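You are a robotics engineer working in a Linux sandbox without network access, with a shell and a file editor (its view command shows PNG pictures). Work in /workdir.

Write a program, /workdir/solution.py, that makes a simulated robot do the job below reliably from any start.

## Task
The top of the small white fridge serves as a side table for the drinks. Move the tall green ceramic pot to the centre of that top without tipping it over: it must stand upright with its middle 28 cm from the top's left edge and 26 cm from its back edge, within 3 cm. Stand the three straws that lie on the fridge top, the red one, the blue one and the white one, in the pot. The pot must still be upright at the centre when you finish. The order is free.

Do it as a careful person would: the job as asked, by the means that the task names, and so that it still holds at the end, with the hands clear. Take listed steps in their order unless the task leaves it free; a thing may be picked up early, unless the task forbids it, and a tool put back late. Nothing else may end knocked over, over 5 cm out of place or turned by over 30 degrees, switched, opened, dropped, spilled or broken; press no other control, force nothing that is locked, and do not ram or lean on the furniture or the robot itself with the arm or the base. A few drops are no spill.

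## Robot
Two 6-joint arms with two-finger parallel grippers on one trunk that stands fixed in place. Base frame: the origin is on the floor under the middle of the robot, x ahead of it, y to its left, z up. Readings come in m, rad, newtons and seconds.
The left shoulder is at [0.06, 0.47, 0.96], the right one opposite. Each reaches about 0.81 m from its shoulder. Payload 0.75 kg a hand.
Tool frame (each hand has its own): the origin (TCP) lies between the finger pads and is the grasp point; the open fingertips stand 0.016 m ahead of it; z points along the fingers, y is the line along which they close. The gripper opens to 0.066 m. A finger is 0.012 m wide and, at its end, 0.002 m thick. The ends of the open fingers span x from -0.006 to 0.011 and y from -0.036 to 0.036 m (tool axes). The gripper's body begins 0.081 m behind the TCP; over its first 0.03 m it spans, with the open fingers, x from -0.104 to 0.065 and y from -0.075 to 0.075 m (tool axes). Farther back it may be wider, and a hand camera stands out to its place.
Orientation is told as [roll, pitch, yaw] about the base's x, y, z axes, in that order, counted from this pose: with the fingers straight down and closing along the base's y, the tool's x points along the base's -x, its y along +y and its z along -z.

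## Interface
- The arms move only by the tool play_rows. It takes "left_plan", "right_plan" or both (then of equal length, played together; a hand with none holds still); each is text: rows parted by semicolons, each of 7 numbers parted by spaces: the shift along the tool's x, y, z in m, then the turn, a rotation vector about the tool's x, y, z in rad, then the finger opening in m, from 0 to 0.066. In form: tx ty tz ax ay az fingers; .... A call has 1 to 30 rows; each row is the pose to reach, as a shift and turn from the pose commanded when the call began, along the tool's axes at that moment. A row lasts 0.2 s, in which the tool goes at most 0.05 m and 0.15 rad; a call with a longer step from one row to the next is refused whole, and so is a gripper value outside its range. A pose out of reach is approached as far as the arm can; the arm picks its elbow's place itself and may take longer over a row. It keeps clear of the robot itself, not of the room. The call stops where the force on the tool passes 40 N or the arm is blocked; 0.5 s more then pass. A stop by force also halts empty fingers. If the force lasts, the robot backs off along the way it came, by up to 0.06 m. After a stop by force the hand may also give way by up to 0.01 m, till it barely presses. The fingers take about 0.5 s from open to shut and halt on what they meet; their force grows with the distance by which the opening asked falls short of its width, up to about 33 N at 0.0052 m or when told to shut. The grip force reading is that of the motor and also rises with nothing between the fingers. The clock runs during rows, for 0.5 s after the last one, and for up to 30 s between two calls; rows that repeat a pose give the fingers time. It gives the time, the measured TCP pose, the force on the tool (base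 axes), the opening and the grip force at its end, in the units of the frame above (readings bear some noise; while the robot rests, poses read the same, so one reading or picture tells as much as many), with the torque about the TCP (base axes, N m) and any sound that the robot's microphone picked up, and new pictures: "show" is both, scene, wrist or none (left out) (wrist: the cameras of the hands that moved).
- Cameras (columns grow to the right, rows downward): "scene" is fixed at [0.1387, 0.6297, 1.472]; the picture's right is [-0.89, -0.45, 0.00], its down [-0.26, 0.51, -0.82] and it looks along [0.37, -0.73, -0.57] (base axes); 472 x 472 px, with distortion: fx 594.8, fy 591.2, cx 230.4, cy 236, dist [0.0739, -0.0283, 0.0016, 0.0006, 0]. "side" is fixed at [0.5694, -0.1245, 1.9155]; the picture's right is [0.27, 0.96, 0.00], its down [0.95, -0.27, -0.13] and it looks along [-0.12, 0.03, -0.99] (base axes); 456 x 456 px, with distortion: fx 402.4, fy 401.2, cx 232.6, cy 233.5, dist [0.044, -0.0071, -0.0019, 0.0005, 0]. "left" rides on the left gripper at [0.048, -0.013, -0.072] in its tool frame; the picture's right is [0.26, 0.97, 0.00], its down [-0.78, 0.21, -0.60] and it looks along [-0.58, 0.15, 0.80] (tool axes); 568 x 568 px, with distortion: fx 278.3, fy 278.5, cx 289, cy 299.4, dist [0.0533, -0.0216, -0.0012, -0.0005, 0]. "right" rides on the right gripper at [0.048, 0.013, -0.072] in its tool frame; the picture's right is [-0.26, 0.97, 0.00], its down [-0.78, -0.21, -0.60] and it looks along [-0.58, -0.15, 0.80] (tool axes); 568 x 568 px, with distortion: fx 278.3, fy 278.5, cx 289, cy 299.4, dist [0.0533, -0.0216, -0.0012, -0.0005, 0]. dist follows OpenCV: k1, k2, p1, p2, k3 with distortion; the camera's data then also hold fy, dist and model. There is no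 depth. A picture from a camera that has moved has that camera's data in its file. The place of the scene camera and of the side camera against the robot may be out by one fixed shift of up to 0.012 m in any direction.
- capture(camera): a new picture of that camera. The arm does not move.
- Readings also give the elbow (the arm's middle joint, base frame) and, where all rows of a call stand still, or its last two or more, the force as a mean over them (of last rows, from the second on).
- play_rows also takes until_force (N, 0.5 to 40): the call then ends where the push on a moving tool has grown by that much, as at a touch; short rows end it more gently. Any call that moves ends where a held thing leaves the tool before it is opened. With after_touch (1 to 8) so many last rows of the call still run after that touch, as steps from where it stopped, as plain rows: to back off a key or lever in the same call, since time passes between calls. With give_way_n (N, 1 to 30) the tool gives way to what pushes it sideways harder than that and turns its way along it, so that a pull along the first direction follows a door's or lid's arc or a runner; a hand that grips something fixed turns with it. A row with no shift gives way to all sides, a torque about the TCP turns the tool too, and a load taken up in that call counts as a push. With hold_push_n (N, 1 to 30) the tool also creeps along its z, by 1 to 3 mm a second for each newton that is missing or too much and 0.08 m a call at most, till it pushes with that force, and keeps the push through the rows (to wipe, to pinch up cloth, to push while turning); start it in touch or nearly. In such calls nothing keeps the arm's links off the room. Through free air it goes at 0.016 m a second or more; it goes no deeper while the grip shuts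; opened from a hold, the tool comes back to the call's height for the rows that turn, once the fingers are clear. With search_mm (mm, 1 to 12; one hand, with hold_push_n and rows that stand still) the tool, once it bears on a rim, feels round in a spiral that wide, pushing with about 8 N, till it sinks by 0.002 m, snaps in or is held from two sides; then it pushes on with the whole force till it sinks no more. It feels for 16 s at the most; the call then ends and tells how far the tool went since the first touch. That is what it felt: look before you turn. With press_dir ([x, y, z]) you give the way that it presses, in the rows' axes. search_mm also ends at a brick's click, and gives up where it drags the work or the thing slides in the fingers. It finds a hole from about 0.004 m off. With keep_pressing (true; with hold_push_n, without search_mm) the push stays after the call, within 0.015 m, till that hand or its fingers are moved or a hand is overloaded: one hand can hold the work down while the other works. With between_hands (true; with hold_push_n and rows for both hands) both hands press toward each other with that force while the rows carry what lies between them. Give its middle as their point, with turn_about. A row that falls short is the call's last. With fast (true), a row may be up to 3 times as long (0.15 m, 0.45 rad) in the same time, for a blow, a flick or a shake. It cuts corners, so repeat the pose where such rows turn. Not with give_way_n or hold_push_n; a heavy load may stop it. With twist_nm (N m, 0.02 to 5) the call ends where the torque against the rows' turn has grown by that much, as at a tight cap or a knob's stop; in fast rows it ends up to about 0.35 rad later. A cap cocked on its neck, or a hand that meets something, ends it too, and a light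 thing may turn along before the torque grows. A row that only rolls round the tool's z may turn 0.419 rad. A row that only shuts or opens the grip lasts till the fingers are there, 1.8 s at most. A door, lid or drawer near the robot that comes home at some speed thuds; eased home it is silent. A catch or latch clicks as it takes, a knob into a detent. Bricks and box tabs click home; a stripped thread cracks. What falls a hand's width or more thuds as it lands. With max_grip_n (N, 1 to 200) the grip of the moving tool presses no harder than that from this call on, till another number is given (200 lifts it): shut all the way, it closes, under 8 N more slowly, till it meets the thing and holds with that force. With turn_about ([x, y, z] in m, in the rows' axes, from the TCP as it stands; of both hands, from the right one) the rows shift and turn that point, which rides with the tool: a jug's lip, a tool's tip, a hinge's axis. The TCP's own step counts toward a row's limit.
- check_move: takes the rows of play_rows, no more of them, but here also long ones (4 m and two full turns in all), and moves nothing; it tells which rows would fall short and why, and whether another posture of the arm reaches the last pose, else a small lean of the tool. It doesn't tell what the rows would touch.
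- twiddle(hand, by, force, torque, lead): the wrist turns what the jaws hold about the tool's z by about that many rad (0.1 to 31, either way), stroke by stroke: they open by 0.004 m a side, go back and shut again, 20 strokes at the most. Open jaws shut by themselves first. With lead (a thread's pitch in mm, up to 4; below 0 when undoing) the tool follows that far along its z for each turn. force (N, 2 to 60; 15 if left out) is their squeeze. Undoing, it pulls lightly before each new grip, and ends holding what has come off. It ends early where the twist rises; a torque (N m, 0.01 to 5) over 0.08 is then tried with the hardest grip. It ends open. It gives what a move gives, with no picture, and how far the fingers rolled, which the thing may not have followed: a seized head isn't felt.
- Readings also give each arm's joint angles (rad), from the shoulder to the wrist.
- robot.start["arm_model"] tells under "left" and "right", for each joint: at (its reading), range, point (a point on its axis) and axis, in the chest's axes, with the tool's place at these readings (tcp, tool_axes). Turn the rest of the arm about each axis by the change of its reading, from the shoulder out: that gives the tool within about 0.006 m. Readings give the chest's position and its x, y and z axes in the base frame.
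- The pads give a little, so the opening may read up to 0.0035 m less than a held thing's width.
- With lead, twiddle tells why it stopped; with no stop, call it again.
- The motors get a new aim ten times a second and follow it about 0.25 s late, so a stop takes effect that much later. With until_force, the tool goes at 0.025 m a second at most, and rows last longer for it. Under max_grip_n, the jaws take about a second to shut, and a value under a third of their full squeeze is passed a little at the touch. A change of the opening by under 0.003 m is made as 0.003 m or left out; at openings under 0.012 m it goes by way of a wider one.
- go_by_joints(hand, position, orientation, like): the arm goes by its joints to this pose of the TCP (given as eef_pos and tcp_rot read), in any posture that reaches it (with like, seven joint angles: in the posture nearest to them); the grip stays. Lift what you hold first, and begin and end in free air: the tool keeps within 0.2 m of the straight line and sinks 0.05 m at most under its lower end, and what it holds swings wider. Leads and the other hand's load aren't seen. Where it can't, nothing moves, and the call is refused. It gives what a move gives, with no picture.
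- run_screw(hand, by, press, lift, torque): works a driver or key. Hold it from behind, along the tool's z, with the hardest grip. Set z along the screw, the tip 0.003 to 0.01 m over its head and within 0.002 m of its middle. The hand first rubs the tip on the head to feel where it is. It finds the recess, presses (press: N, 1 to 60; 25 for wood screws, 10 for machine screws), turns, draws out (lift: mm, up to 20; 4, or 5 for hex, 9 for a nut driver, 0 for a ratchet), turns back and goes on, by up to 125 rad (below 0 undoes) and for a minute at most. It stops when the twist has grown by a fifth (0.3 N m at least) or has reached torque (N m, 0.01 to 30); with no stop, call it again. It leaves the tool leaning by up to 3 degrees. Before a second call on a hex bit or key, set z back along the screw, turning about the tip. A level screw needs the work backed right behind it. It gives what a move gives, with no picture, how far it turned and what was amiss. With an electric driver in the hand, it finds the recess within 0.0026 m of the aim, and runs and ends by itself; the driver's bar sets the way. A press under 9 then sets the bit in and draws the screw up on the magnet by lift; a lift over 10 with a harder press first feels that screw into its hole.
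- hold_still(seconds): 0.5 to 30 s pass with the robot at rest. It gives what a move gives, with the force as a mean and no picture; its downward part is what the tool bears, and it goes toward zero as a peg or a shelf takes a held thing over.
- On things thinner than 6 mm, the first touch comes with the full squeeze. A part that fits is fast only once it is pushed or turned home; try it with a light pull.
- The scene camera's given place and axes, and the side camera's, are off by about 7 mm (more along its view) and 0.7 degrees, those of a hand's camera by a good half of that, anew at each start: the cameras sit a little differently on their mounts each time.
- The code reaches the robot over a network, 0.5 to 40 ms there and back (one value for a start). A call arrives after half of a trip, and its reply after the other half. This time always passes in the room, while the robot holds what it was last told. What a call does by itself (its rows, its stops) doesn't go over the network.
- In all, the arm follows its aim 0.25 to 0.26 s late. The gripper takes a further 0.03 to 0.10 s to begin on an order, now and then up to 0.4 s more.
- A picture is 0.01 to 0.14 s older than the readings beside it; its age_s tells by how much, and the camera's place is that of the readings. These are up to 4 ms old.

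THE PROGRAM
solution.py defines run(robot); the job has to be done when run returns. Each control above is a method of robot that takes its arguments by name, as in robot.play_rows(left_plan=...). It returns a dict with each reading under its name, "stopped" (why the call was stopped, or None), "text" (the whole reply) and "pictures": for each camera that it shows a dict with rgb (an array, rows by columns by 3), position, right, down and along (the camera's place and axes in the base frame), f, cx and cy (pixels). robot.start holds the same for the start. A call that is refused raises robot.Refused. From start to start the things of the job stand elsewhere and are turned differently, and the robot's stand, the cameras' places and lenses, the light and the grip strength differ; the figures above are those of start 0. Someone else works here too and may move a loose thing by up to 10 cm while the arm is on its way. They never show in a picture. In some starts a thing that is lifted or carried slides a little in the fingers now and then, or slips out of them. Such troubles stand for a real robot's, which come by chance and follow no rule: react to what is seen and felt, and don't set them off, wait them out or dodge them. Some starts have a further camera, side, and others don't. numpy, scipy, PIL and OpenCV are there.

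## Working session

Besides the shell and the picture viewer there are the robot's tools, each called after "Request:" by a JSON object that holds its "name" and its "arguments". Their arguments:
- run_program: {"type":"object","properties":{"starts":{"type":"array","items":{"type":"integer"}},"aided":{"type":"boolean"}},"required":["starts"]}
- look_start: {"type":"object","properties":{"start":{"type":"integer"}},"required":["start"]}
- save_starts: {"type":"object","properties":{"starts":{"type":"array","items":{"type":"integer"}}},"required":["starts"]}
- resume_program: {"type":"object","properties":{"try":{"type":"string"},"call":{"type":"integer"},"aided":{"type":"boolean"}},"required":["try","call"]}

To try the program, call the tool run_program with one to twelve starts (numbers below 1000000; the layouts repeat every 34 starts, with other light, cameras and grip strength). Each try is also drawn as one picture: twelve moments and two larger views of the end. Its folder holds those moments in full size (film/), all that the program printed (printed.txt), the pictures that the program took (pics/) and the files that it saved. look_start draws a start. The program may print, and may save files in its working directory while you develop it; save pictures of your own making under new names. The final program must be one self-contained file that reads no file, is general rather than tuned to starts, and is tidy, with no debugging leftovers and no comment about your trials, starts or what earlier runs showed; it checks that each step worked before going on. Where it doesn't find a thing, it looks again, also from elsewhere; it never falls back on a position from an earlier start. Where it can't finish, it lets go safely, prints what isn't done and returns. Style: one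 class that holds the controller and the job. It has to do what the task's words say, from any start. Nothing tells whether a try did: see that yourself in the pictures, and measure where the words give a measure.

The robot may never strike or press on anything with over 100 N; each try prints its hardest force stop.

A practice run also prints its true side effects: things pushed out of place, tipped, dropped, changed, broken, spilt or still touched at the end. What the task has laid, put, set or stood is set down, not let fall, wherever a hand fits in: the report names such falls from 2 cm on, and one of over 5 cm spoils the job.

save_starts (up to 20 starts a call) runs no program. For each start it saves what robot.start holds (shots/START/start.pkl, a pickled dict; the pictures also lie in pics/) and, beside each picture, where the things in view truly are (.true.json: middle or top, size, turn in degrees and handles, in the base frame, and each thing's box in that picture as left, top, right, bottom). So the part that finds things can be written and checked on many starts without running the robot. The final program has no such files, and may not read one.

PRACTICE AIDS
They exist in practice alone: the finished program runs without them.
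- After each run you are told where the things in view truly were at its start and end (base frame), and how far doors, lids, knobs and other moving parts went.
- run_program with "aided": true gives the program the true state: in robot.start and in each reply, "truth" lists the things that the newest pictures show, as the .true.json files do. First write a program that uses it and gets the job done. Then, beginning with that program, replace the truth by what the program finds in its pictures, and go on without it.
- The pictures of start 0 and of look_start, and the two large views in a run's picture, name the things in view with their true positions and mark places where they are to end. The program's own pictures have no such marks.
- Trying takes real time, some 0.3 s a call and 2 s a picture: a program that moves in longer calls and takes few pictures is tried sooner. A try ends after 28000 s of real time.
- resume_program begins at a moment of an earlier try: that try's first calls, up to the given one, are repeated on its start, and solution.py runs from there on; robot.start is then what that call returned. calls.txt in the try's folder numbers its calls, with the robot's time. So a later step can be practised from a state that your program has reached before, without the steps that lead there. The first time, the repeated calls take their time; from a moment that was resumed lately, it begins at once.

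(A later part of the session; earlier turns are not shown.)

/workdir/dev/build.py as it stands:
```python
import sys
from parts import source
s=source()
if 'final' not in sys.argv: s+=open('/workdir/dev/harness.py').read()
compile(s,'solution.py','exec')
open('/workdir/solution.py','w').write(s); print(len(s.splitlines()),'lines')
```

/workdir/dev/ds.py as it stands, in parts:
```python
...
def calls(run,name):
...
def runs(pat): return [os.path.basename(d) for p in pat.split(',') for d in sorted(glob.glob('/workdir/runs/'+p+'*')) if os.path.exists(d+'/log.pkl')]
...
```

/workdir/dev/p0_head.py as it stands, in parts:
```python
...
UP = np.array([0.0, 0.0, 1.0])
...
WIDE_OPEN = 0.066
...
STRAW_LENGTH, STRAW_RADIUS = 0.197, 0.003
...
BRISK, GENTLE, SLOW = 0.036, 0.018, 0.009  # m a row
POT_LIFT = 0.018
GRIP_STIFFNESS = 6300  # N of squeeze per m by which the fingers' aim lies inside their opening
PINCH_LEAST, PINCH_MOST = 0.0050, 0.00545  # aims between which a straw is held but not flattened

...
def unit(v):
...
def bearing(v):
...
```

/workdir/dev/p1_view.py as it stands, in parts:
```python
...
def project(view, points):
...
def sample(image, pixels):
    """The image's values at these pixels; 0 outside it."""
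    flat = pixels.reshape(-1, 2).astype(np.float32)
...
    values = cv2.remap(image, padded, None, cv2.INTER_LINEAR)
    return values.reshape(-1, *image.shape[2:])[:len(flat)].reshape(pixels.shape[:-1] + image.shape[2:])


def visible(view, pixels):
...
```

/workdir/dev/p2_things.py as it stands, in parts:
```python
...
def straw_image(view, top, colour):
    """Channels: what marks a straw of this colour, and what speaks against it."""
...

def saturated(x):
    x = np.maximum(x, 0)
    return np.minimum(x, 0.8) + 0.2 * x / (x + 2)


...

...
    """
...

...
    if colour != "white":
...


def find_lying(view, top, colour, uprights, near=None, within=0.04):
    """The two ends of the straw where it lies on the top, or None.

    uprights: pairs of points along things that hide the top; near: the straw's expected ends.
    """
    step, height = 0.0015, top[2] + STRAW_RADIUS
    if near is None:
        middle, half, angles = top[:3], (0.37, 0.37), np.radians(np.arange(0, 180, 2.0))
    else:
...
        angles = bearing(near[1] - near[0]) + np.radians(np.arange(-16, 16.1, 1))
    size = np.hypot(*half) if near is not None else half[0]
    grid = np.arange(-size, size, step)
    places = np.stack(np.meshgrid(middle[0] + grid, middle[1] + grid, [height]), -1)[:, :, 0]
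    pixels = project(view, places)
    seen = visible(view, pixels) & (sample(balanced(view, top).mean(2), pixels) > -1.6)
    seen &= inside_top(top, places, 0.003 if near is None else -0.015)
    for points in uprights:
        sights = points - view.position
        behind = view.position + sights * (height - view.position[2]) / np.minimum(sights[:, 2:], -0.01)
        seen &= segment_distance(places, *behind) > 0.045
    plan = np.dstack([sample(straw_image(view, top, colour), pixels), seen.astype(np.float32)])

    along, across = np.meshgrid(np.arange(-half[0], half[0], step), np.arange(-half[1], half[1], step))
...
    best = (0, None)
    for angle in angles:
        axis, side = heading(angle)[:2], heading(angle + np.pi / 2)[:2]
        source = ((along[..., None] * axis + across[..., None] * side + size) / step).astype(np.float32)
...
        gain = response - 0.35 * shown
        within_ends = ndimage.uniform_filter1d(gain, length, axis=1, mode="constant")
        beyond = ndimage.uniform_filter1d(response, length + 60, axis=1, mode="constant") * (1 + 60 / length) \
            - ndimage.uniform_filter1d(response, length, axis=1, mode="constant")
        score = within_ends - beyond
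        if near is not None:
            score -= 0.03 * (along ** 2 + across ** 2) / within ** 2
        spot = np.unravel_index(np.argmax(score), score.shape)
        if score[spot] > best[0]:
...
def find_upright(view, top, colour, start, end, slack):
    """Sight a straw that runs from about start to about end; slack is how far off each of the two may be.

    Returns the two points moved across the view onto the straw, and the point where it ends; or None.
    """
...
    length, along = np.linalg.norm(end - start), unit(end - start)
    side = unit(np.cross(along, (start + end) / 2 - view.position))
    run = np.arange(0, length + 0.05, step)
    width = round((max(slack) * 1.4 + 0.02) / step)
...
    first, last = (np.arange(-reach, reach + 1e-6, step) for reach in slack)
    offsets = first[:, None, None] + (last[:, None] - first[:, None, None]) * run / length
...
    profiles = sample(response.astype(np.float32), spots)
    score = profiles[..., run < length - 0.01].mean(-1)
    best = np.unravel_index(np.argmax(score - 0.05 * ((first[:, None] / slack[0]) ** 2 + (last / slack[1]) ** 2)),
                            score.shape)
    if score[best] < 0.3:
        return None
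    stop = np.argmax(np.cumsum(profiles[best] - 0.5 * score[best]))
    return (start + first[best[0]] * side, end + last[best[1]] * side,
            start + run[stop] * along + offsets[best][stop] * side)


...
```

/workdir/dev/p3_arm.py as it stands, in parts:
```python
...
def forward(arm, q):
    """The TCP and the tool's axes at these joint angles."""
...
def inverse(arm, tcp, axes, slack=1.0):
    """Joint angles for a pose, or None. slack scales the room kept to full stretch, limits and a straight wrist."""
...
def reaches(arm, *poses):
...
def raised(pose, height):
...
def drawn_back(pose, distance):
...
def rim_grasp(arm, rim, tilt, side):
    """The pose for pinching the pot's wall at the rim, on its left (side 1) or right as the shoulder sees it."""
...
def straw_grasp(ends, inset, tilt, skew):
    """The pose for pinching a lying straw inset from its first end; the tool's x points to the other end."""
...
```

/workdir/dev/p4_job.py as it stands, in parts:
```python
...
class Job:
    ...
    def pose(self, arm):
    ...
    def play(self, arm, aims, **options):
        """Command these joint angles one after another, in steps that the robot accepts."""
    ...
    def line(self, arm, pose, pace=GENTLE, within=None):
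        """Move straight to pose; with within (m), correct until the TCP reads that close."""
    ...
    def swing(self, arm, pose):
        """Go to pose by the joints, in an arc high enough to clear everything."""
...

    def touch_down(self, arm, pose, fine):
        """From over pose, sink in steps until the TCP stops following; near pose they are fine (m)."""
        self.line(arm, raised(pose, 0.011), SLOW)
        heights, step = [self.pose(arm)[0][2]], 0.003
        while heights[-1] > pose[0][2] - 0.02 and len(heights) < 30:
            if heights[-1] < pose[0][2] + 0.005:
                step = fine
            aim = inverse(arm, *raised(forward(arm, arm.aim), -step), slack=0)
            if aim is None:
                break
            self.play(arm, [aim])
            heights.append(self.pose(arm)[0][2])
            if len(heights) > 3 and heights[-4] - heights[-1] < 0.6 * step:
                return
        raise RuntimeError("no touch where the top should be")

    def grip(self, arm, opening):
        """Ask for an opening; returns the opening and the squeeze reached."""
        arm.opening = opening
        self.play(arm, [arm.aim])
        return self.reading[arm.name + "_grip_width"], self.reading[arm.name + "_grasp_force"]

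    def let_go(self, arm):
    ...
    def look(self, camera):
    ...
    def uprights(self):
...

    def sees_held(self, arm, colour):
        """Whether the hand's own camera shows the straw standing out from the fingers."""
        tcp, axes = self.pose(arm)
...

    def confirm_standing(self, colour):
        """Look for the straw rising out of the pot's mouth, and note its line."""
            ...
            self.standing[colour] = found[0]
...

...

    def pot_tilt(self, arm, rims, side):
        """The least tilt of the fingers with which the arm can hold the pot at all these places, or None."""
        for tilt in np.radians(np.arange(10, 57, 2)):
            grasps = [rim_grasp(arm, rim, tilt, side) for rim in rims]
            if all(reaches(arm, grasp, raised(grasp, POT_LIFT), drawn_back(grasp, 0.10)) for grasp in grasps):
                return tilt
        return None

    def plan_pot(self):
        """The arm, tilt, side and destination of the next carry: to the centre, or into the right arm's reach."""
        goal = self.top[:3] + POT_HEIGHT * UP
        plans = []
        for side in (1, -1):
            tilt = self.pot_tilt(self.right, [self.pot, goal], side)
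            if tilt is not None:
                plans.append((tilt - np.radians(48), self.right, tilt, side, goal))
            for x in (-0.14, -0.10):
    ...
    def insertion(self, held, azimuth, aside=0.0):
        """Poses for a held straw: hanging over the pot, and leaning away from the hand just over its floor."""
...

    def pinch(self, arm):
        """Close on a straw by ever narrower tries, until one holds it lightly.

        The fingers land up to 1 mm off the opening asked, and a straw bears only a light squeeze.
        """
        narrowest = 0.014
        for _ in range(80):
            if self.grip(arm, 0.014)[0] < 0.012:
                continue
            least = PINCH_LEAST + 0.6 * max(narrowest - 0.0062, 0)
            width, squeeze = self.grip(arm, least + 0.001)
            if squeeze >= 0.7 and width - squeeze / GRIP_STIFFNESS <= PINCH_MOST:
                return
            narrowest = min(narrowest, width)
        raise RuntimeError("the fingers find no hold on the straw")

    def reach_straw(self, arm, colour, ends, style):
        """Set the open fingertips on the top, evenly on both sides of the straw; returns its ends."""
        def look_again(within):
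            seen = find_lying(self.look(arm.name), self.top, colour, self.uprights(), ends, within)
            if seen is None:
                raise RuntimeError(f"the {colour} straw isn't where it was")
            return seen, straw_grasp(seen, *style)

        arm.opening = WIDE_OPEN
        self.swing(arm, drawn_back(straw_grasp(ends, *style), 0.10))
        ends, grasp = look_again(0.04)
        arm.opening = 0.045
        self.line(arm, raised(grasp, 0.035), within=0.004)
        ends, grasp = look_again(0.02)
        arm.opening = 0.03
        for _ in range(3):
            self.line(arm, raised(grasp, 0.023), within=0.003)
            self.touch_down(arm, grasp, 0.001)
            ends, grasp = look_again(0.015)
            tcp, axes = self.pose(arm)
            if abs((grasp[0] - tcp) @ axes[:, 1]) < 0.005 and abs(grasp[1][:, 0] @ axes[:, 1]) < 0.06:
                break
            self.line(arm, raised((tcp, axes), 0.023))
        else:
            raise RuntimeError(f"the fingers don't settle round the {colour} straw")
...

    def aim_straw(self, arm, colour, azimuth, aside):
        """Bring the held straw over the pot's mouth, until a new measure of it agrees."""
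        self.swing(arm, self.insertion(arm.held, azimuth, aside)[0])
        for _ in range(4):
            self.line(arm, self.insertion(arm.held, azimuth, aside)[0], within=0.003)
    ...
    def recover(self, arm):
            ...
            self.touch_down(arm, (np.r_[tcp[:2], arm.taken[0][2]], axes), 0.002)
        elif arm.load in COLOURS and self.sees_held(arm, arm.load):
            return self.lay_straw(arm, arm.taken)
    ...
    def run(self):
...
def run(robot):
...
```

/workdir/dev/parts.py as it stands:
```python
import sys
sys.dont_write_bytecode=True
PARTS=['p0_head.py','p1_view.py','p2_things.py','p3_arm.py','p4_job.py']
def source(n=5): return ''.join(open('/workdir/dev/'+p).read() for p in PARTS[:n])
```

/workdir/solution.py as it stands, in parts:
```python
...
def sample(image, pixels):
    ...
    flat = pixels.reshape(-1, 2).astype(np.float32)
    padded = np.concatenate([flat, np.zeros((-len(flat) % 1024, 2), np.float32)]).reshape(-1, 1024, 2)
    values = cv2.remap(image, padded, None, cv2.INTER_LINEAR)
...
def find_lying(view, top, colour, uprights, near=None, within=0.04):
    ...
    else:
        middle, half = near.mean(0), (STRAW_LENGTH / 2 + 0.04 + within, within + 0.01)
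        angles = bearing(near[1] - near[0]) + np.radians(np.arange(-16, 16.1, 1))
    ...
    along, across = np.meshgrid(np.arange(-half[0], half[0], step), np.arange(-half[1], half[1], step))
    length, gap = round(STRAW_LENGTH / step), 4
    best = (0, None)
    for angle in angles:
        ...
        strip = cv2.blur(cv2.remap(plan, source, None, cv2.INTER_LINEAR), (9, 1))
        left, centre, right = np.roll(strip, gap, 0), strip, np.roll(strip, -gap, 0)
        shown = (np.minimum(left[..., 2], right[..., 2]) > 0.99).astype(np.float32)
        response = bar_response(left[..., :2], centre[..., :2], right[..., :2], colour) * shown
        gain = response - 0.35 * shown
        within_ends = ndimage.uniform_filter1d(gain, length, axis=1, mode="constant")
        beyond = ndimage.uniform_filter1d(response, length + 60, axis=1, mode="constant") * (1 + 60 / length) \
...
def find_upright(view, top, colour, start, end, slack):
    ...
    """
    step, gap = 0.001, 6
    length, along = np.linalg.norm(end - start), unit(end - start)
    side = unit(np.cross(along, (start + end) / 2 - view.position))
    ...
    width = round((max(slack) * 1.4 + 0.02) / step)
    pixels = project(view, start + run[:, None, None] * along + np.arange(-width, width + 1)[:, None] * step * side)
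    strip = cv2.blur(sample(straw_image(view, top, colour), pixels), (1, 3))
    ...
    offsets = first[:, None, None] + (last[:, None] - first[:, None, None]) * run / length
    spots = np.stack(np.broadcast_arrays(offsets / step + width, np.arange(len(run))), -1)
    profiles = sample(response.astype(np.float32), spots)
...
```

```bash
cd /workdir/dev; python3 - <<'E'
t=open('p2_things.py').read()
a=t.index('def saturated'); b=t.index('def find_lying')
t=t[:a]+'''def saturated(x):
    x = np.maximum(x, 0)
    return np.minimum(x, 0.8) + 0.2 * x / (x + 2)


def bar_response(strip, step, colour, lying):
    """How much each sample of a strip of a straw_image looks like the middle of a straw that runs along its rows.

    step is the rows' spacing. Returns the response and where it can be told; the strip's last channel is 1 where seen.
    """
    def beside(distance):
        rows = round(distance / step)
        return np.stack([np.roll(strip, rows, 0), np.roll(strip, -rows, 0)])

    core = np.concatenate([strip[None], beside(0.0014)])[..., 0]
    flanks = beside(0.0045 if lying and colour == "white" else 0.006)
    shown = (flanks[..., 2].min(0) > 0.99).astype(np.float32)
    ridge = core.mean(0) - flanks[..., 0].max(0)
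    if colour != "white":
        return saturated(ridge / 0.12) * shown, shown
    plain = np.clip(2 - strip[..., 1] / 0.04, 0, 1)
    if lying:  # it shows as a bright core between shaded flanks, with the same top on both sides
        around = beside(0.012)[..., 0]
        return saturated(ridge / 0.08) * plain * np.clip(2 - np.abs(around[0] - around[1]) / 0.2, 0, 1) * shown, shown
    valley = flanks[..., 0].min(0) - core.max(0)
    return saturated(np.maximum(ridge, 0.6 * valley) / 0.05) * plain * shown, shown


'''+t[b:]
t=t.replace("    length, gap = round(STRAW_LENGTH / step), 4\n","    length = round(STRAW_LENGTH / step)\n")
t=t.replace('''(9, 1))
        left, centre, right = np.roll(strip, gap, 0), strip, np.roll(strip, -gap, 0)
        shown = (np.minimum(left[..., 2], right[..., 2]) > 0.99).astype(np.float32)
        response = bar_response(left[..., :2], centre[..., :2], right[..., :2], colour) * shown
''','''(7 if near is None else 3, 1))
        response, shown = bar_response(strip, step, colour, lying=True)
''')
t=t.replace("within + 0.01)","within + 0.015)")
t=t.replace("    step, gap = 0.001, 6\n","    step = 0.001\n")
a=t.index("    pixels = project(view, start + run[:, None, None]"); b=t.index("    first, last = ")
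t=t[:a]+'''    pixels = project(view, start + run[:, None] * along + np.arange(-width, width + 1)[:, None, None] * step * side)
    strip = np.dstack([sample(straw_image(view, top, colour), pixels), visible(view, pixels).astype(np.float32)])
    response, _ = bar_response(cv2.blur(strip, (3, 1)), step, colour, lying=False)
'''+t[b:]
t=t.replace("np.broadcast_arrays(offsets / step + width, np.arange(len(run)))","np.broadcast_arrays(np.arange(len(run)), offsets / step + width)")
open('p2_things.py','w').write(t)
v=open('p1_view.py').read()
v=v.replace("np.zeros((-len(flat) % 1024, 2), np.float32)","np.zeros((1024 - len(flat) % 1024, 2), np.float32)")
open('p1_view.py','w').write(v)
E
cat > w4.py <<'E'
from ds import *
for r in runs(sys.argv[1]):
    s=r[9:]+':'
    for n,v,a,kw,out in calls(r,'find_lying'):
        if a[1] not in sys.argv[2]: continue
        top=a[0]; rel={'white':(-.002,-.23),'blue':(-.022,-.16),'red':(-.022,-.09)}[a[1]]; c=np.array([.6+rel[0],round((top[1]+.06)/.05)*.05-.06+rel[1],.853])
        near=c+np.outer([-.5,.5],[STRAW_LENGTH,0,0])
        if len(a)>3 and abs(a[3][0][1]-c[1])>.02 or len(a)>3 and abs(a[3][0][0]-near[0][0])>.03: continue
        o=find_lying(v,*a,**kw)
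        f=lambda o:'None' if o is None else '%.0f,%.0f,%.0f'%((o[:,0].min()-near[0][0])*1e3,(o[np.argmin(o[:,0]),1]-c[1])*1e3,(np.degrees(bearing(o[1]-o[0]))+90)%180-90)
        s+=' %s%s'%('\n  O ' if len(a)<=3 else '',f(o))+('' if f(o)==f(out) else '<%s>'%f(out))
    print(s)
E
python3 -B w4.py 019,020 white
```

```text
0: 
  O 3,1,0<1,1,0> -0,-8,1<-3,-7,1> 0,-3,1<-3,-4,1> None<-5,-5,1>
12: 
  O -3,1,0 -8,-2,-1<-84,-43,-1> 
  O -2,1,0 -8,0,-2<-84,-45,-1> 
  O -2,1,0 -8,-2,-1<-84,-43,-2> 
  O -2,1,0<-3,1,0> -8,-1,-2<-86,-43,-2>
3: 
  O -2,10,0<-0,10,0> -2,0,-3<-5,-1,-2> -3,0,-3<-6,1,-2> None<-4,2,-7> None<-8,-3,-3> None<-7,-5,-3>
5: 
  O -1,1,0<-2,-0,0> 1,5,0<-2,3,1> -2,5,0<-5,3,1> None<-7,1,0>
10: 
  O -2,2,0<-1,2,0> -4,3,1<-7,3,1> None<-3,0,0> None<0,-2,-4> None<-3,-4,-2>
11: 
  O 0,1,0<-3,1,0> 7,-9,3<5,-4,2> 1,-3,3<-2,-4,3> None<-6,-4,2>
13: 
  O 1,9,0 -8,8,1<-11,8,1> -8,5,0<-11,5,0> None<-10,6,-6> None<-11,2,-3>
14: 
  O 2,6,0 -1,7,-1<-3,12,-1> -1,7,-1<-4,8,-1> None<-4,6,0>
15: 
  O -4,8,0 5,3,1<-85,-39,0> 
  O -1,8,0<0,8,0> 5,3,0<-81,-39,0> 
  O -4,8,0 5,3,1<-85,-37,0> 
  O -6,8,0 5,3,1<-87,-37,0>
6: 
  O -1,7,0<-3,5,0> 2,1,0<-84,-40,0> 
  O 0,7,0<2,7,0> 2,-1,1<-78,-44,1> 
  O -6,5,0<-4,5,0> 2,1,0<-84,-44,1> 
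  O 0,7,0<-1,5,0> 3,-1,1<-81,-44,1>
7: 
  O 0,7,0 -1,9,-5<-81,-28,-4> 
  O 0,7,0 0,7,-4<-83,-29,-3> 
  O 0,7,0<2,7,0> 0,7,-4<-82,-28,-4> 
  O 0,7,0 -1,7,-4<-84,-28,-4>
8: 
  O -7,12,0<-7,11,0> 6,-7,2<3,-6,2> 2,-6,3<-1,-5,3> None<1,-6,1>
```

```bash
cd /workdir/dev; python3 - <<'E'
j=open('p4_job.py').read()
def sub(a,b,new):
    global j
    i=j.index(a); k=j.index(b,i); j=j[:i]+new+j[k:]
sub('    def touch_down','    def grip(','''    def nudge(self, arm, rise):
        """Raise the arm's aim by this much, wherever the tool is; returns the TCP's height."""
        aim = inverse(arm, *raised(forward(arm, arm.aim), rise), slack=0)
        if aim is None:
            raise RuntimeError(f"the {arm.name} arm is at the end of its reach")
        self.play(arm, [aim])
        return self.pose(arm)[0][2]

    def touch_down(self, arm, pose, fine):
        """From over pose, sink in steps until the TCP stops following; near pose they are fine (m)."""
        self.line(arm, raised(pose, 0.011), SLOW)
        heights, step = [self.pose(arm)[0][2]], 0.003
        while heights[-1] > pose[0][2] - 0.02 and len(heights) < 30:
            if heights[-1] < pose[0][2] + 0.005:
                step = fine
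            heights.append(self.nudge(arm, -step))
            if len(heights) > 3 and heights[-4] - heights[-1] < 0.6 * step:
                return
        raise RuntimeError("no touch where the top should be")

''')
sub('    def sees_held','    def confirm_standing','')
sub('    def pot_tilt','    def plan_pot','''    def pot_tilt(self, arm, rims, side):
        """A tilt of the fingers with which the arm can hold the pot at all these places, or None.

        It lies a little over the least one: near full stretch, the joints' friction reads as a great force.
        """
        def fits(tilt):
            grasps = [rim_grasp(arm, rim, tilt, side) for rim in rims]
            return all(reaches(arm, grasp, raised(grasp, POT_LIFT), drawn_back(grasp, 0.10)) for grasp in grasps)

        tilts = [tilt for tilt in np.radians(np.arange(10, 57, 2)) if fits(tilt)]
        return min(tilts, key=lambda tilt: abs(tilt - min(tilts[0] + 0.2, 0.84))) if tilts else None

''')
j=j.replace("plans.append((tilt - np.radians(48), self.right","plans.append((tilt - np.radians(49), self.right")
sub('    def pinch','    def aim_straw','''    def pinch(self, arm):
        """With the fingertips on the top, close on a straw by ever narrower tries until one holds it lightly.

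        The fingers land up to 1 mm off the opening asked, and a straw bears only a light squeeze. The tips are
        kept just clear of the top, since dragging there they would knock the straw about.
        """
        ground = self.pose(arm)[0][2]
        self.nudge(arm, 0.007)
        narrowest, least, empty = 0.014, PINCH_AIM, 0
        for _ in range(120):
            if self.grip(arm, 0.014)[0] < 0.012:
                continue
            width, squeeze = self.grip(arm, least + 0.6 * max(narrowest - 0.0062, 0) + 0.001)
            if self.pose(arm)[0][2] > ground + 0.0012:
                self.nudge(arm, -0.001)
            elif squeeze > 0.7 and width > 0.0068:
                self.nudge(arm, 0.001)
                continue
            elif squeeze >= 0.7 and width - squeeze / GRIP_STIFFNESS <= least + 0.0005:
                return width
            elif squeeze < 0.3 and width < least + 0.0003:
                empty += 1
                least -= 0.00008 * empty
                if least < 0.002:
                    break
            narrowest = min(narrowest, width)
        raise RuntimeError("the fingers find no hold on the straw")

    def pick_straw(self, arm, colour, ends, style):
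        arm.opening = WIDE_OPEN
        self.swing(arm, drawn_back(straw_grasp(ends, *style), 0.10))
        for within, height, opening in ((0.04, 0.04, 0.055), (0.02, 0.022, 0.055), (0.012, 0.02, 0.03)):
            ends = find_lying(self.look(arm.name), self.top, colour, self.uprights(), ends, within)
            if ends is None:
                raise RuntimeError(f"the {colour} straw isn't where it was")
            grasp, arm.opening = straw_grasp(ends, *style), opening
            self.line(arm, raised(grasp, height), within=0.003)
        self.touch_down(arm, grasp, 0.001)
        width = self.pinch(arm)
        tcp, axes = arm.taken = self.pose(arm)
        arm.load, arm.held = colour, (ends - tcp - (grasp[0] - tcp) * UP) @ axes * [1, 0, 1]
        self.line(arm, drawn_back(raised(arm.taken, 0.03), 0.07))
        if self.reading[arm.name + "_grip_width"] < width - 0.0005:
            raise RuntimeError(f"the {colour} straw didn't come up with the fingers")

    def lay_straw(self, arm, pose):
        """Let the straw go just over the top, so high that the fingers clear one that lies there."""
        self.swing(arm, drawn_back(raised(pose, 0.03), 0.07))
        self.line(arm, raised(pose, 0.025), within=0.004)
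        self.line(arm, raised(pose, 0.011), SLOW)
        self.let_go(arm)

''')
j=j.replace('''        self.swing(arm, self.insertion(arm.held, azimuth, aside)[0])
''','''        hover = self.insertion(arm.held, azimuth, aside)[0]
        self.swing(arm, next((pose for pose in (raised(hover, 0.02), hover) if reaches(arm, pose)), hover))
''')
j=j.replace("elif arm.load in COLOURS and self.sees_held(arm, arm.load):","elif arm.load in COLOURS:")
open('p4_job.py','w').write(j)
h=open('p0_head.py').read()
h=h.replace("PINCH_LEAST, PINCH_MOST = 0.0050, 0.00545  # aims between which a straw is held but not flattened","PINCH_AIM = 0.005  # the narrowest aim of the fingers that leaves a straw round")
open('p0_head.py','w').write(h)
E
cat > u2.py <<'E'
from ds import *
for r in runs(sys.argv[1]):
    s=r[9:]+': '
    for n,v,a,kw,old in calls(r,'find_upright'):
        top,col,st,en,slack=a
        if slack[0]<.01: continue
        out=find_upright(v,*a)
        side=unit(np.cross(unit(en-st),(st+en)/2-v.position)); f=lambda out:np.array(((out[0]-st)@side*1e3,(out[1]-en)@side*1e3,(out[2]-en)@unit(en-st)*1e3))
        if out is None or old is None:
            if (out is None)!=(old is None): s+=' [%s%d old %s new %s]'%(col[0],n,old and f(old).round(),out and f(out).round())
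        elif np.abs(f(out)-f(old))[:3 if slack[0]<.028 else 2].max()>5: s+=' (%s%d %s>%s)'%(col[0],n,f(old).round(),f(out).round())
    print(s)
E
python3 -B u2.py 019,020; grep -n "find_upright (blue)" ../runs/020_start13/trace.txt | cut -c1-40
```

```text
0: 
12: 
3: 
5: 
10: 
11: 
13: 
14: 
15: 
6: 
7: 
8: 
210:  #344 find_upright (blue) -> ([0.51
218:  #350 find_upright (blue) -> ([0.60
222:  #352 find_upright (blue) -> ([0.61
228:  #356 find_upright (blue) -> ([0.61
232:  #358 find_upright (blue) -> ([0.60
243:  #370 find_upright (blue) -> ([0.62
247:  #372 find_upright (blue) -> ([0.60
```

```bash
cd /workdir/dev; python3 -B build.py; wc -l p*.py ../solution.py; cat p0_head.py p1_view.py
```

```text
1116 lines
    90 p0_head.py
   177 p1_view.py
   194 p2_things.py
   102 p3_arm.py
   484 p4_job.py
     4 parts.py
    12 pics.py
    17 pl.py
    19 pn.py
     9 pr1.py
    27 pr2.py
    12 pz.py
  1116 ../solution.py
  2263 total
"""Move the green pot to the centre of the fridge top and stand the three straws in it."""
from itertools import product
from types import SimpleNamespace

import cv2
import numpy as np
from scipy import ndimage
from scipy.interpolate import interp1d
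from scipy.optimize import least_squares
from scipy.spatial.transform import Rotation

UP = np.array([0.0, 0.0, 1.0])
FINGERS_DOWN = np.diag([-1.0, 1.0, -1.0])
TIP_AHEAD = 0.016
WIDE_OPEN = 0.066
JOINTS = [0, 1, 3, 4, 5, 6]  # the readings that belong to moving joints
# How far each joint rests behind its aim after moving up, and after moving down (rad); refined as it moves.
FRICTION_LAG = [[0.002, 0.018, 0.006, 0.005, 0.010, 0.007], [-0.002, -0.025, -0.020, -0.005, -0.010, -0.007]]
# Points on the gripper's body, on its wrist and on the fingers (tool frame).
HAND_POINTS = np.array(
    [(x, y, z) for x in np.linspace(-0.104, 0.065, 8) for y in np.linspace(-0.075, 0.075, 7) for z in (-0.081, -0.111)]
    + [(x, y, -0.2) for x in (-0.05, 0, 0.05) for y in (-0.05, 0, 0.05)]
    + [(0, y * width, z) for y in (-1, 0, 1) for width, z in ((0.05, -0.05), (0.03, -0.02), (0.018, TIP_AHEAD))])

# Edges of the fridge top, counted from the place where the pot is to stand (m).
BACK, LEFT, RIGHT = 0.263, 0.275, -0.269
FRONT, DOOR_BACK, DOOR_FRONT = -0.248, -0.263, -0.309
FRIDGE_HEIGHT = 0.85
COUNTER_THINGS = 0.12  # height over the top that is kept free on the counter to its left

POT_HEIGHT, POT_FLOOR = 0.095, 0.009
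RIM_OUTER, RIM_INNER, POT_FOOT = 0.031, 0.028, 0.026
STRAW_LENGTH, STRAW_RADIUS = 0.197, 0.003
COLOURS = ("white", "red", "blue")

BRISK, GENTLE, SLOW = 0.036, 0.018, 0.009  # m a row
POT_LIFT = 0.018
GRIP_STIFFNESS = 6300  # N of squeeze per m by which the fingers' aim lies inside their opening
PINCH_AIM = 0.005  # the narrowest aim of the fingers that leaves a straw round


# ---------------------------------------------------------------- geometry

def unit(v):
    return v / np.linalg.norm(v, axis=-1, keepdims=True)


def turn(rotvec):
    return Rotation.from_rotvec(rotvec).as_matrix()


def about_y(angle):
    c, s = np.cos(angle), np.sin(angle)
    return np.array([[c, 0, s], [0, 1, 0], [-s, 0, c]])


def about_z(angle):
    c, s = np.cos(angle), np.sin(angle)
    return np.array([[c, -s, 0], [s, c, 0], [0, 0, 1]])


def rotvec(matrix):
    return Rotation.from_matrix(matrix).as_rotvec()


def heading(angle):
    """Level unit vector(s) at this angle from the base's x."""
    return np.stack([np.cos(angle), np.sin(angle), np.zeros_like(angle)], -1)


def bearing(v):
    return np.arctan2(v[1], v[0])


def level_distance(a, b):
    return np.linalg.norm((np.asarray(a) - b)[..., :2], axis=-1)


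def tool_axes(azimuth, tilt):
    """Tool axes with the fingers raised by tilt from straight down toward azimuth."""
    return about_z(azimuth) @ about_y(-tilt) @ FINGERS_DOWN


def segment_distance(point, a, b):
    """Level distance of point(s) from the segment a-b."""
    along, offset = (b - a)[:2], (point - a)[..., :2]
    share = np.clip(offset @ along / max(along @ along, 1e-12), 0, 1)
    return np.linalg.norm(offset - np.multiply.outer(share, along), axis=-1)


# ---------------------------------------------------------------- pictures

def make_view(picture, hand=None):
    """Camera model and log-colour image; hand is (TCP, axes, opening) for a hand's camera."""
    smooth = cv2.GaussianBlur(picture["rgb"].astype(np.float32), (0, 0), 0.7)
    view = SimpleNamespace(
        position=np.array(picture["position"], float),
        axes=np.array([picture["right"], picture["down"], picture["along"]], float),
        focal=np.array([picture["f"], picture.get("fy", picture["f"])], float),
        centre=np.array([picture["cx"], picture["cy"]], float),
        dist=np.array(picture.get("dist", np.zeros(5)), float),
        log=np.log(smooth + 6), grey=np.log(smooth.mean(2) + 6),
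        free=np.ones(smooth.shape[:2], np.uint8), on_hand=hand is not None)
    if hand is not None:
        tcp, axes, opening = hand
        outline = [(0.006, 0, TIP_AHEAD), (0.006, 0.003, TIP_AHEAD), (-0.006, 0, TIP_AHEAD),
                   (0.012, 0.014, -0.01), (0.024, 0, -0.045), (0.024, 0.035, -0.045),
                   (0, 0.07, -0.06), (-0.06, 0, -0.085), (-0.06, 0.08, -0.085)]
        for side in (-1, 1):
            corners = [(x, side * (opening / 2 + y), z) for x, y, z in outline]
            pixels = project(view, tcp + np.array(corners) @ axes.T)
            cv2.fillConvexPoly(view.free, cv2.convexHull(pixels.astype(np.int32)), 0)
        view.free = cv2.erode(view.free, np.ones((17, 17), np.uint8))
    return view


def moved(view, rotation=np.zeros(3), shift=np.zeros(3)):
    """The same picture with the camera turned about itself and shifted."""
    return SimpleNamespace(**{**vars(view), "position": view.position + shift,
                              "axes": view.axes @ turn(rotation).T})


def project(view, points):
    local = (points - view.position) @ view.axes.T
    depth = np.maximum(local[..., 2], 1e-4)
    x, y = local[..., 0] / depth, local[..., 1] / depth
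    k1, k2, p1, p2, k3 = view.dist
    r2 = np.minimum(x * x + y * y, 2.5)
    gain = 1 + r2 * (k1 + r2 * (k2 + r2 * k3))
    x, y = np.clip(x, -5, 5), np.clip(y, -5, 5)
    bent = np.stack([x * gain + 2 * p1 * x * y + p2 * (r2 + 2 * x * x),
                     y * gain + p1 * (r2 + 2 * y * y) + 2 * p2 * x * y], -1)
    return bent * view.focal + view.centre


def rays(view, pixels):
    matrix = np.array([[view.focal[0], 0, view.centre[0]], [0, view.focal[1], view.centre[1]], [0, 0, 1]])
    flat = cv2.undistortPoints(np.asarray(pixels, float).reshape(-1, 1, 2), matrix, view.dist).reshape(-1, 2)
    return unit(np.c_[flat, np.ones(len(flat))] @ view.axes)


def sample(image, pixels):
    """The image's values at these pixels; 0 outside it."""
    flat = pixels.reshape(-1, 2).astype(np.float32)
    padded = np.concatenate([flat, np.zeros((1024 - len(flat) % 1024, 2), np.float32)]).reshape(-1, 1024, 2)
    values = cv2.remap(image, padded, None, cv2.INTER_LINEAR)
    return values.reshape(-1, *image.shape[2:])[:len(flat)].reshape(pixels.shape[:-1] + image.shape[2:])


def visible(view, pixels):
    inside = np.all((pixels > 3) & (pixels < np.array(view.free.shape[::-1]) - 4), axis=-1)
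    return inside & (sample(view.free, pixels) > 0)


def image_normals(view, points, along, toward):
    """Pixels of points on a curve, and the curve's unit normals there on the side of toward."""
    pixels = project(view, points)
    tangent = unit(project(view, points + 1e-4 * along) - pixels + 1e-12)
    normal = np.stack([-tangent[..., 1], tangent[..., 0]], -1)
    side = np.sum((project(view, points + 1e-4 * toward) - pixels) * normal, -1, keepdims=True)
    return pixels, np.where(side < 0, -normal, normal)


def softened(misfit):
    """Residuals (in units of their expected size) in which outliers count little."""
    return misfit / (1 + misfit ** 2) ** 0.4


def find_steps(view, image, pixels, normals, reach, least):
    """Along each normal, the pixel at which the log image rises most, and whether there is one."""
    offsets = np.arange(-reach - 1.5, reach + 1.6, 0.5)
    across = pixels[:, None] + offsets[:, None] * normals[:, None]
    sideways = np.stack([-normals[:, 1], normals[:, 0]], -1)[:, None]
    profile = sum(sample(image, across + k * sideways) for k in (-1.5, 0, 1.5)) / 3
    profile = np.exp(profile - profile.max(1, keepdims=True))
    rise = profile[:, 6:] - profile[:, :-6]
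    rise[~(visible(view, across[:, 6:]) & visible(view, across[:, :-6]))] = 0
    best = np.argmax(rise * (1 - 0.5 * (offsets[3:-3] / reach) ** 2), axis=1)
    index = np.arange(len(best))
    near = np.abs(np.arange(rise.shape[1]) - best[:, None]) <= 3
    weight = np.maximum(rise - 0.5 * rise[index, best][:, None], 1e-9) * near
    found = pixels + (weight @ offsets[3:-3] / weight.sum(1))[:, None] * normals
    return found, (rise[index, best] > least) & visible(view, pixels)


# ---------------------------------------------------------------- the fridge top

def top_to_base(top, points):
    """top is (x, y, z, yaw) of the pot's place on the fridge top."""
    return top[:3] + points @ turn(top[3] * UP).T


def inside_top(top, points, margin):
    x, y, _ = np.moveaxis((points - top[:3]) @ turn(top[3] * UP), -1, 0)
    return (x > FRONT + margin) & (x < BACK - margin) & (y > RIGHT + margin) & (y < LEFT - margin)


def top_outline(view, top):
    """Points on the top's edges, the way to their bright side, and the edge each belongs to."""
    edges = [(0, BACK, -1), (0, FRONT, 1), (0, DOOR_BACK, -1), (0, DOOR_FRONT, 1), (1, RIGHT, 1), (1, LEFT, -1)]
    camera = (view.position - top[:3]) @ turn(top[3] * UP)
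    points, bright, names = [], [], []
    for name, (axis, place, sign) in enumerate(edges):
        if place == LEFT and camera[1] > LEFT + 0.1:
            continue  # from there the counter hides this edge
        for other in np.linspace(-0.24, 0.25, 36):
            points.append((place, other, 0) if axis == 0 else (other, place, 0))
            bright.append(sign * np.eye(3)[axis])
            names.append(name)
    return np.array(points), np.array(bright), np.array(names)


def register(view, top, spread):
    """Fit the camera and the top's pose (covariance spread) to the edges in the picture.

    Returns (corrected view, top, spread), or None if the top isn't seen well enough.
    """
    points, bright, names = top_outline(view, top)
    along = np.cross(bright, UP)
    unknown = spread[0, 0] > 0.03 ** 2
    grey = cv2.GaussianBlur(view.grey, (0, 0), 2.0 if view.on_hand else 1.0)
    _, normals = image_normals(view, top_to_base(top, points), along, bright)

    def contrast(pixels):
        step = (4.5 if view.on_hand else 2.5) * normals
        rise = sample(grey, pixels + step) - sample(grey, pixels - step)
        return np.sum(np.clip(rise / 0.2, -0.5, 1) * visible(view, pixels), axis=-1)

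    start = np.zeros(10)
    if unknown:
        grid = np.arange(-0.24, 0.241, 0.008)
        shifts = np.stack(np.meshgrid(grid, grid, [0]), -1).reshape(-1, 3)
        yaws = np.radians(np.arange(-12, 13, 3))
        scores = np.array([contrast(project(view, top_to_base(top + [0, 0, 0, yaw], points) + shifts[:, None]))
                           for yaw in yaws])
        yaw, shift = np.unravel_index(np.argmax(scores), scores.shape)
        start[6:] = *shifts[shift], yaws[yaw]
    else:
        widest = np.radians(9 if view.on_hand else 3)
        grid = np.linspace(-widest, widest, 21)
        turns = np.stack(np.meshgrid(grid, grid, grid[2:-2:2]), -1).reshape(-1, 3) @ view.axes
        scores = contrast(project(view, view.position + (top_to_base(top, points) - view.position) @ turn(turns)))
        start[:3] = turns[np.argmax(scores * (1 - 0.1 * np.sum(turns ** 2, 1) / widest ** 2))]

    stiffness = np.zeros((10, 10))
    stiffness[:6, :6] = np.diag(1 / np.repeat([np.radians(3 if view.on_hand else 0.6), 0.007], 3))
    stiffness[6:, 6:] = np.linalg.cholesky(np.linalg.inv(spread)).T
    x = start
    for reach in (14, 9, 5, 3) if view.on_hand else (7, 5, 3, 2):
        pixels, normals = image_normals(moved(view, x[:3], x[3:6]), top_to_base(top + x[6:], points), along, bright)
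        found, good = find_steps(view, view.grey, pixels, normals, reach, 0.04)
        if good.sum() < 20:
            return None

        def misfit(x):
            model = project(moved(view, x[:3], x[3:6]), top_to_base(top + x[6:], points[good]))
            return np.sum((model - found[good]) * normals[good], axis=1)

        fit = least_squares(lambda x: np.r_[0.6 * softened(misfit(x) / (0.35 * reach)), stiffness @ x],
                            x, x_scale=0.01)
        x = fit.x
    agree = names[good][np.abs(misfit(x)) < 2]
    if len(agree) < 0.5 * visible(view, pixels).sum() or min(np.sum(agree < 4), np.sum(agree >= 4)) < 8:
        return None
    return moved(view, x[:3], x[3:6]), top + x[6:], np.linalg.inv(fit.jac.T @ fit.jac)[6:, 6:]
```

```bash
cd /workdir/dev; cat p2_things.py
```

```text
# ---------------------------------------------------------------- the pot

def balanced(view, top):
    """Log colours relative to the white of the fridge top."""
    grid = np.linspace(-0.22, 0.22, 45)
    pixels = project(view, top_to_base(top, np.stack(np.meshgrid(grid, grid, [0]), -1).reshape(-1, 3)))
    colours = sample(view.log, pixels[visible(view, pixels)])
    if len(colours) < 20:
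        colours = view.log[view.free > 0]
    lit = colours[colours.sum(1) >= np.median(colours.sum(1))]
    return view.log - np.median(lit, axis=0).astype(np.float32)


def tint(colours, channel):
    """How far one channel stands out over the two others."""
    return colours[..., channel] - np.delete(colours, channel, axis=-1).max(-1)


def find_rim(view, top, near=None):
    """Centre of the upright pot's rim, or None. Searches the whole top, or the line of sight round near."""
    green = cv2.GaussianBlur(tint(balanced(view, top), 1), (0, 0), 1.0)
    dark_pot = view.grey - 1.5 * np.clip(green, 0, 0.4)
    if near is None:
        near, within, plane, depth_spread = top[:3] + POT_HEIGHT * UP, 0.29, np.eye(3), 0.006
    else:
        sight = unit(near - view.position)
        sideways = unit(np.cross(view.axes[1], sight))
        within, plane, depth_spread = 0.048, np.array([sideways, np.cross(sight, sideways), sight]), 0.012
    grid = np.arange(-within, within + 1e-6, 0.004 if within > 0.1 else 0.002)
    centres = near + np.stack(np.meshgrid(grid, grid, [0]), -1).reshape(-1, 1, 3) @ plane
    ring = heading(np.linspace(0, 2 * np.pi, 16, endpoint=False))
    inner, outer = project(view, centres + 0.023 * ring), project(view, centres + 0.037 * ring)
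    body = project(view, centres - np.linspace(0.02, 0.08, 4)[:, None] * UP)
    seen = visible(view, inner) & visible(view, outer)
    rise = np.clip((sample(dark_pot, outer) - sample(dark_pot, inner)) / 0.5, -0.5, 1)
    edge = np.sum(rise * seen, 1) / np.maximum(seen.sum(1), 8)
    inside = np.concatenate([inner, body], 1)
    shown = visible(view, inside)
    colour = np.sum(np.clip(sample(green, inside) / 0.12, 0, 1) * shown, 1) / np.maximum(shown.sum(1), 8)
    best = np.argmax(edge + np.minimum(colour, 0.4) + 0.1 * seen.mean(1))
    if edge[best] < 0.6 or colour[best] < 0.15:
        return None

    rim = centres[best, 0]
    ring = heading(np.linspace(0, 2 * np.pi, 72, endpoint=False))
    # Where the outer wall faces the camera, the sharp edge is the rim's inner one.
    facing = np.sum(unit(view.position - rim - RIM_OUTER * ring) * ring, 1)
    circle = np.interp(facing, [-0.05, 0.25], [RIM_OUTER, RIM_INNER])[:, None] * ring
    per_metre = view.focal[0] / np.linalg.norm(rim - view.position)
    for reach in np.maximum(per_metre * np.array([0.008, 0.005, 0.003]), 2):
        pixels, normals = image_normals(view, rim + circle, np.cross(UP, ring), ring)
        found, good = find_steps(view, dark_pot, pixels, normals, reach, 0.08)
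        if good.sum() < 24:
            return None

        def misfit(centre):
            return np.sum((project(view, centre + circle[good]) - found[good]) * normals[good], 1) / per_metre

        scale = 0.5 * reach / per_metre
        rim = least_squares(lambda c: np.r_[0.25 * softened(misfit(c) / scale), (c - near) @ plane[2] / depth_spread],
                            rim, x_scale=0.01).x
    return rim if np.sum(np.abs(misfit(rim)) < 0.0025) >= max(24, 0.6 * good.sum()) else None


# ---------------------------------------------------------------- the straws

def straw_image(view, top, colour):
    """Channels: what marks a straw of this colour, and what speaks against it."""
    colours = balanced(view, top)
    red, blue = colours[..., 0] - colours[..., 1], colours[..., 2] - colours[..., 0]
    if colour == "white":
        coloured = cv2.GaussianBlur(np.maximum(red, blue), (0, 0), 1.2)
        coloured -= cv2.medianBlur(np.clip(coloured * 250 + 100, 0, 255).astype(np.uint8), 31) / 250 - 0.4
        return np.dstack([view.grey, cv2.dilate(coloured, np.ones((5, 5), np.uint8))])
    return np.dstack([red if colour == "red" else blue, np.zeros_like(red)])


def saturated(x):
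    x = np.maximum(x, 0)
    return np.minimum(x, 0.8) + 0.2 * x / (x + 2)


def bar_response(strip, step, colour, lying):
    """How much each sample of a strip of a straw_image looks like the middle of a straw that runs along its rows.

    step is the rows' spacing. Returns the response and where it can be told; the strip's last channel is 1 where seen.
    """
    def beside(distance):
        rows = round(distance / step)
        return np.stack([np.roll(strip, rows, 0), np.roll(strip, -rows, 0)])

    core = np.concatenate([strip[None], beside(0.0014)])[..., 0]
    flanks = beside(0.0045 if lying and colour == "white" else 0.006)
    shown = (flanks[..., 2].min(0) > 0.99).astype(np.float32)
    ridge = core.mean(0) - flanks[..., 0].max(0)
    if colour != "white":
        return saturated(ridge / 0.12) * shown, shown
    plain = np.clip(2 - strip[..., 1] / 0.04, 0, 1)
    if lying:  # it shows as a bright core between shaded flanks, with the same top on both sides
        around = beside(0.012)[..., 0]
        return saturated(ridge / 0.08) * plain * np.clip(2 - np.abs(around[0] - around[1]) / 0.2, 0, 1) * shown, shown
    valley = flanks[..., 0].min(0) - core.max(0)
    return saturated(np.maximum(ridge, 0.6 * valley) / 0.05) * plain * shown, shown


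def find_lying(view, top, colour, uprights, near=None, within=0.04):
    """The two ends of the straw where it lies on the top, or None.

    uprights: pairs of points along things that hide the top; near: the straw's expected ends.
    """
    step, height = 0.0015, top[2] + STRAW_RADIUS
    if near is None:
        middle, half, angles = top[:3], (0.37, 0.37), np.radians(np.arange(0, 180, 2.0))
    else:
        middle, half = near.mean(0), (STRAW_LENGTH / 2 + 0.04 + within, within + 0.015)
        angles = bearing(near[1] - near[0]) + np.radians(np.arange(-16, 16.1, 1))
    size = np.hypot(*half) if near is not None else half[0]
    grid = np.arange(-size, size, step)
    places = np.stack(np.meshgrid(middle[0] + grid, middle[1] + grid, [height]), -1)[:, :, 0]
    pixels = project(view, places)
    seen = visible(view, pixels) & (sample(balanced(view, top).mean(2), pixels) > -1.6)
    seen &= inside_top(top, places, 0.003 if near is None else -0.015)
    for points in uprights:
        sights = points - view.position
        behind = view.position + sights * (height - view.position[2]) / np.minimum(sights[:, 2:], -0.01)
        seen &= segment_distance(places, *behind) > 0.045
    plan = np.dstack([sample(straw_image(view, top, colour), pixels), seen.astype(np.float32)])

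    along, across = np.meshgrid(np.arange(-half[0], half[0], step), np.arange(-half[1], half[1], step))
    length = round(STRAW_LENGTH / step)
    best = (0, None)
    for angle in angles:
        axis, side = heading(angle)[:2], heading(angle + np.pi / 2)[:2]
        source = ((along[..., None] * axis + across[..., None] * side + size) / step).astype(np.float32)
        strip = cv2.blur(cv2.remap(plan, source, None, cv2.INTER_LINEAR), (7 if near is None else 3, 1))
        response, shown = bar_response(strip, step, colour, lying=True)
        gain = response - 0.35 * shown
        within_ends = ndimage.uniform_filter1d(gain, length, axis=1, mode="constant")
        beyond = ndimage.uniform_filter1d(response, length + 60, axis=1, mode="constant") * (1 + 60 / length) \
            - ndimage.uniform_filter1d(response, length, axis=1, mode="constant")
        score = within_ends - beyond
        if near is not None:
            score -= 0.03 * (along ** 2 + across ** 2) / within ** 2
        spot = np.unravel_index(np.argmax(score), score.shape)
        if score[spot] > best[0]:
            centre = np.r_[middle[:2] + along[spot] * axis + across[spot] * side, height]
            best = (score[spot], centre + np.outer([-0.5, 0.5], STRAW_LENGTH * heading(angle)))
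    return best[1] if best[0] > 0.15 else None


def find_upright(view, top, colour, start, end, slack):
    """Sight a straw that runs from about start to about end; slack is how far off each of the two may be.

    Returns the two points moved across the view onto the straw, and the point where it ends; or None.
    """
    step = 0.001
    length, along = np.linalg.norm(end - start), unit(end - start)
    side = unit(np.cross(along, (start + end) / 2 - view.position))
    run = np.arange(0, length + 0.05, step)
    width = round((max(slack) * 1.4 + 0.02) / step)
    pixels = project(view, start + run[:, None] * along + np.arange(-width, width + 1)[:, None, None] * step * side)
    strip = np.dstack([sample(straw_image(view, top, colour), pixels), visible(view, pixels).astype(np.float32)])
    response, _ = bar_response(cv2.blur(strip, (3, 1)), step, colour, lying=False)
    first, last = (np.arange(-reach, reach + 1e-6, step) for reach in slack)
    offsets = first[:, None, None] + (last[:, None] - first[:, None, None]) * run / length
    spots = np.stack(np.broadcast_arrays(np.arange(len(run)), offsets / step + width), -1)
    profiles = sample(response.astype(np.float32), spots)
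    score = profiles[..., run < length - 0.01].mean(-1)
    best = np.unravel_index(np.argmax(score - 0.05 * ((first[:, None] / slack[0]) ** 2 + (last / slack[1]) ** 2)),
                            score.shape)
    if score[best] < 0.3:
        return None
    stop = np.argmax(np.cumsum(profiles[best] - 0.5 * score[best]))
    return (start + first[best[0]] * side, end + last[best[1]] * side,
            start + run[stop] * along + offsets[best][stop] * side)


def triangulate(sightings, start, end):
    """The line seen in several pictures, as two points abreast of start and end. sightings: (camera, p, q, ...)."""
    along = unit(end - start)
    normals = np.array([unit(np.cross(p - camera, q - camera)) for camera, p, q, *_ in sightings])
    cameras = np.array([sighting[0] for sighting in sightings])
    system = np.vstack([normals, along, 0.05 * np.eye(3)])
    return np.array([point + np.linalg.lstsq(system, np.r_[np.sum(normals * (cameras - point), 1), np.zeros(4)],
                                             rcond=None)[0] for point in (start, end)])


def nearest_on_line(line, camera, point):
    """The point of the line that is nearest to the camera's ray through point."""
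    along = unit(line[1] - line[0])
    run = np.linalg.lstsq(np.c_[along, camera - point], camera - line[0], rcond=None)[0][0]
    return line[0] + run * along
```

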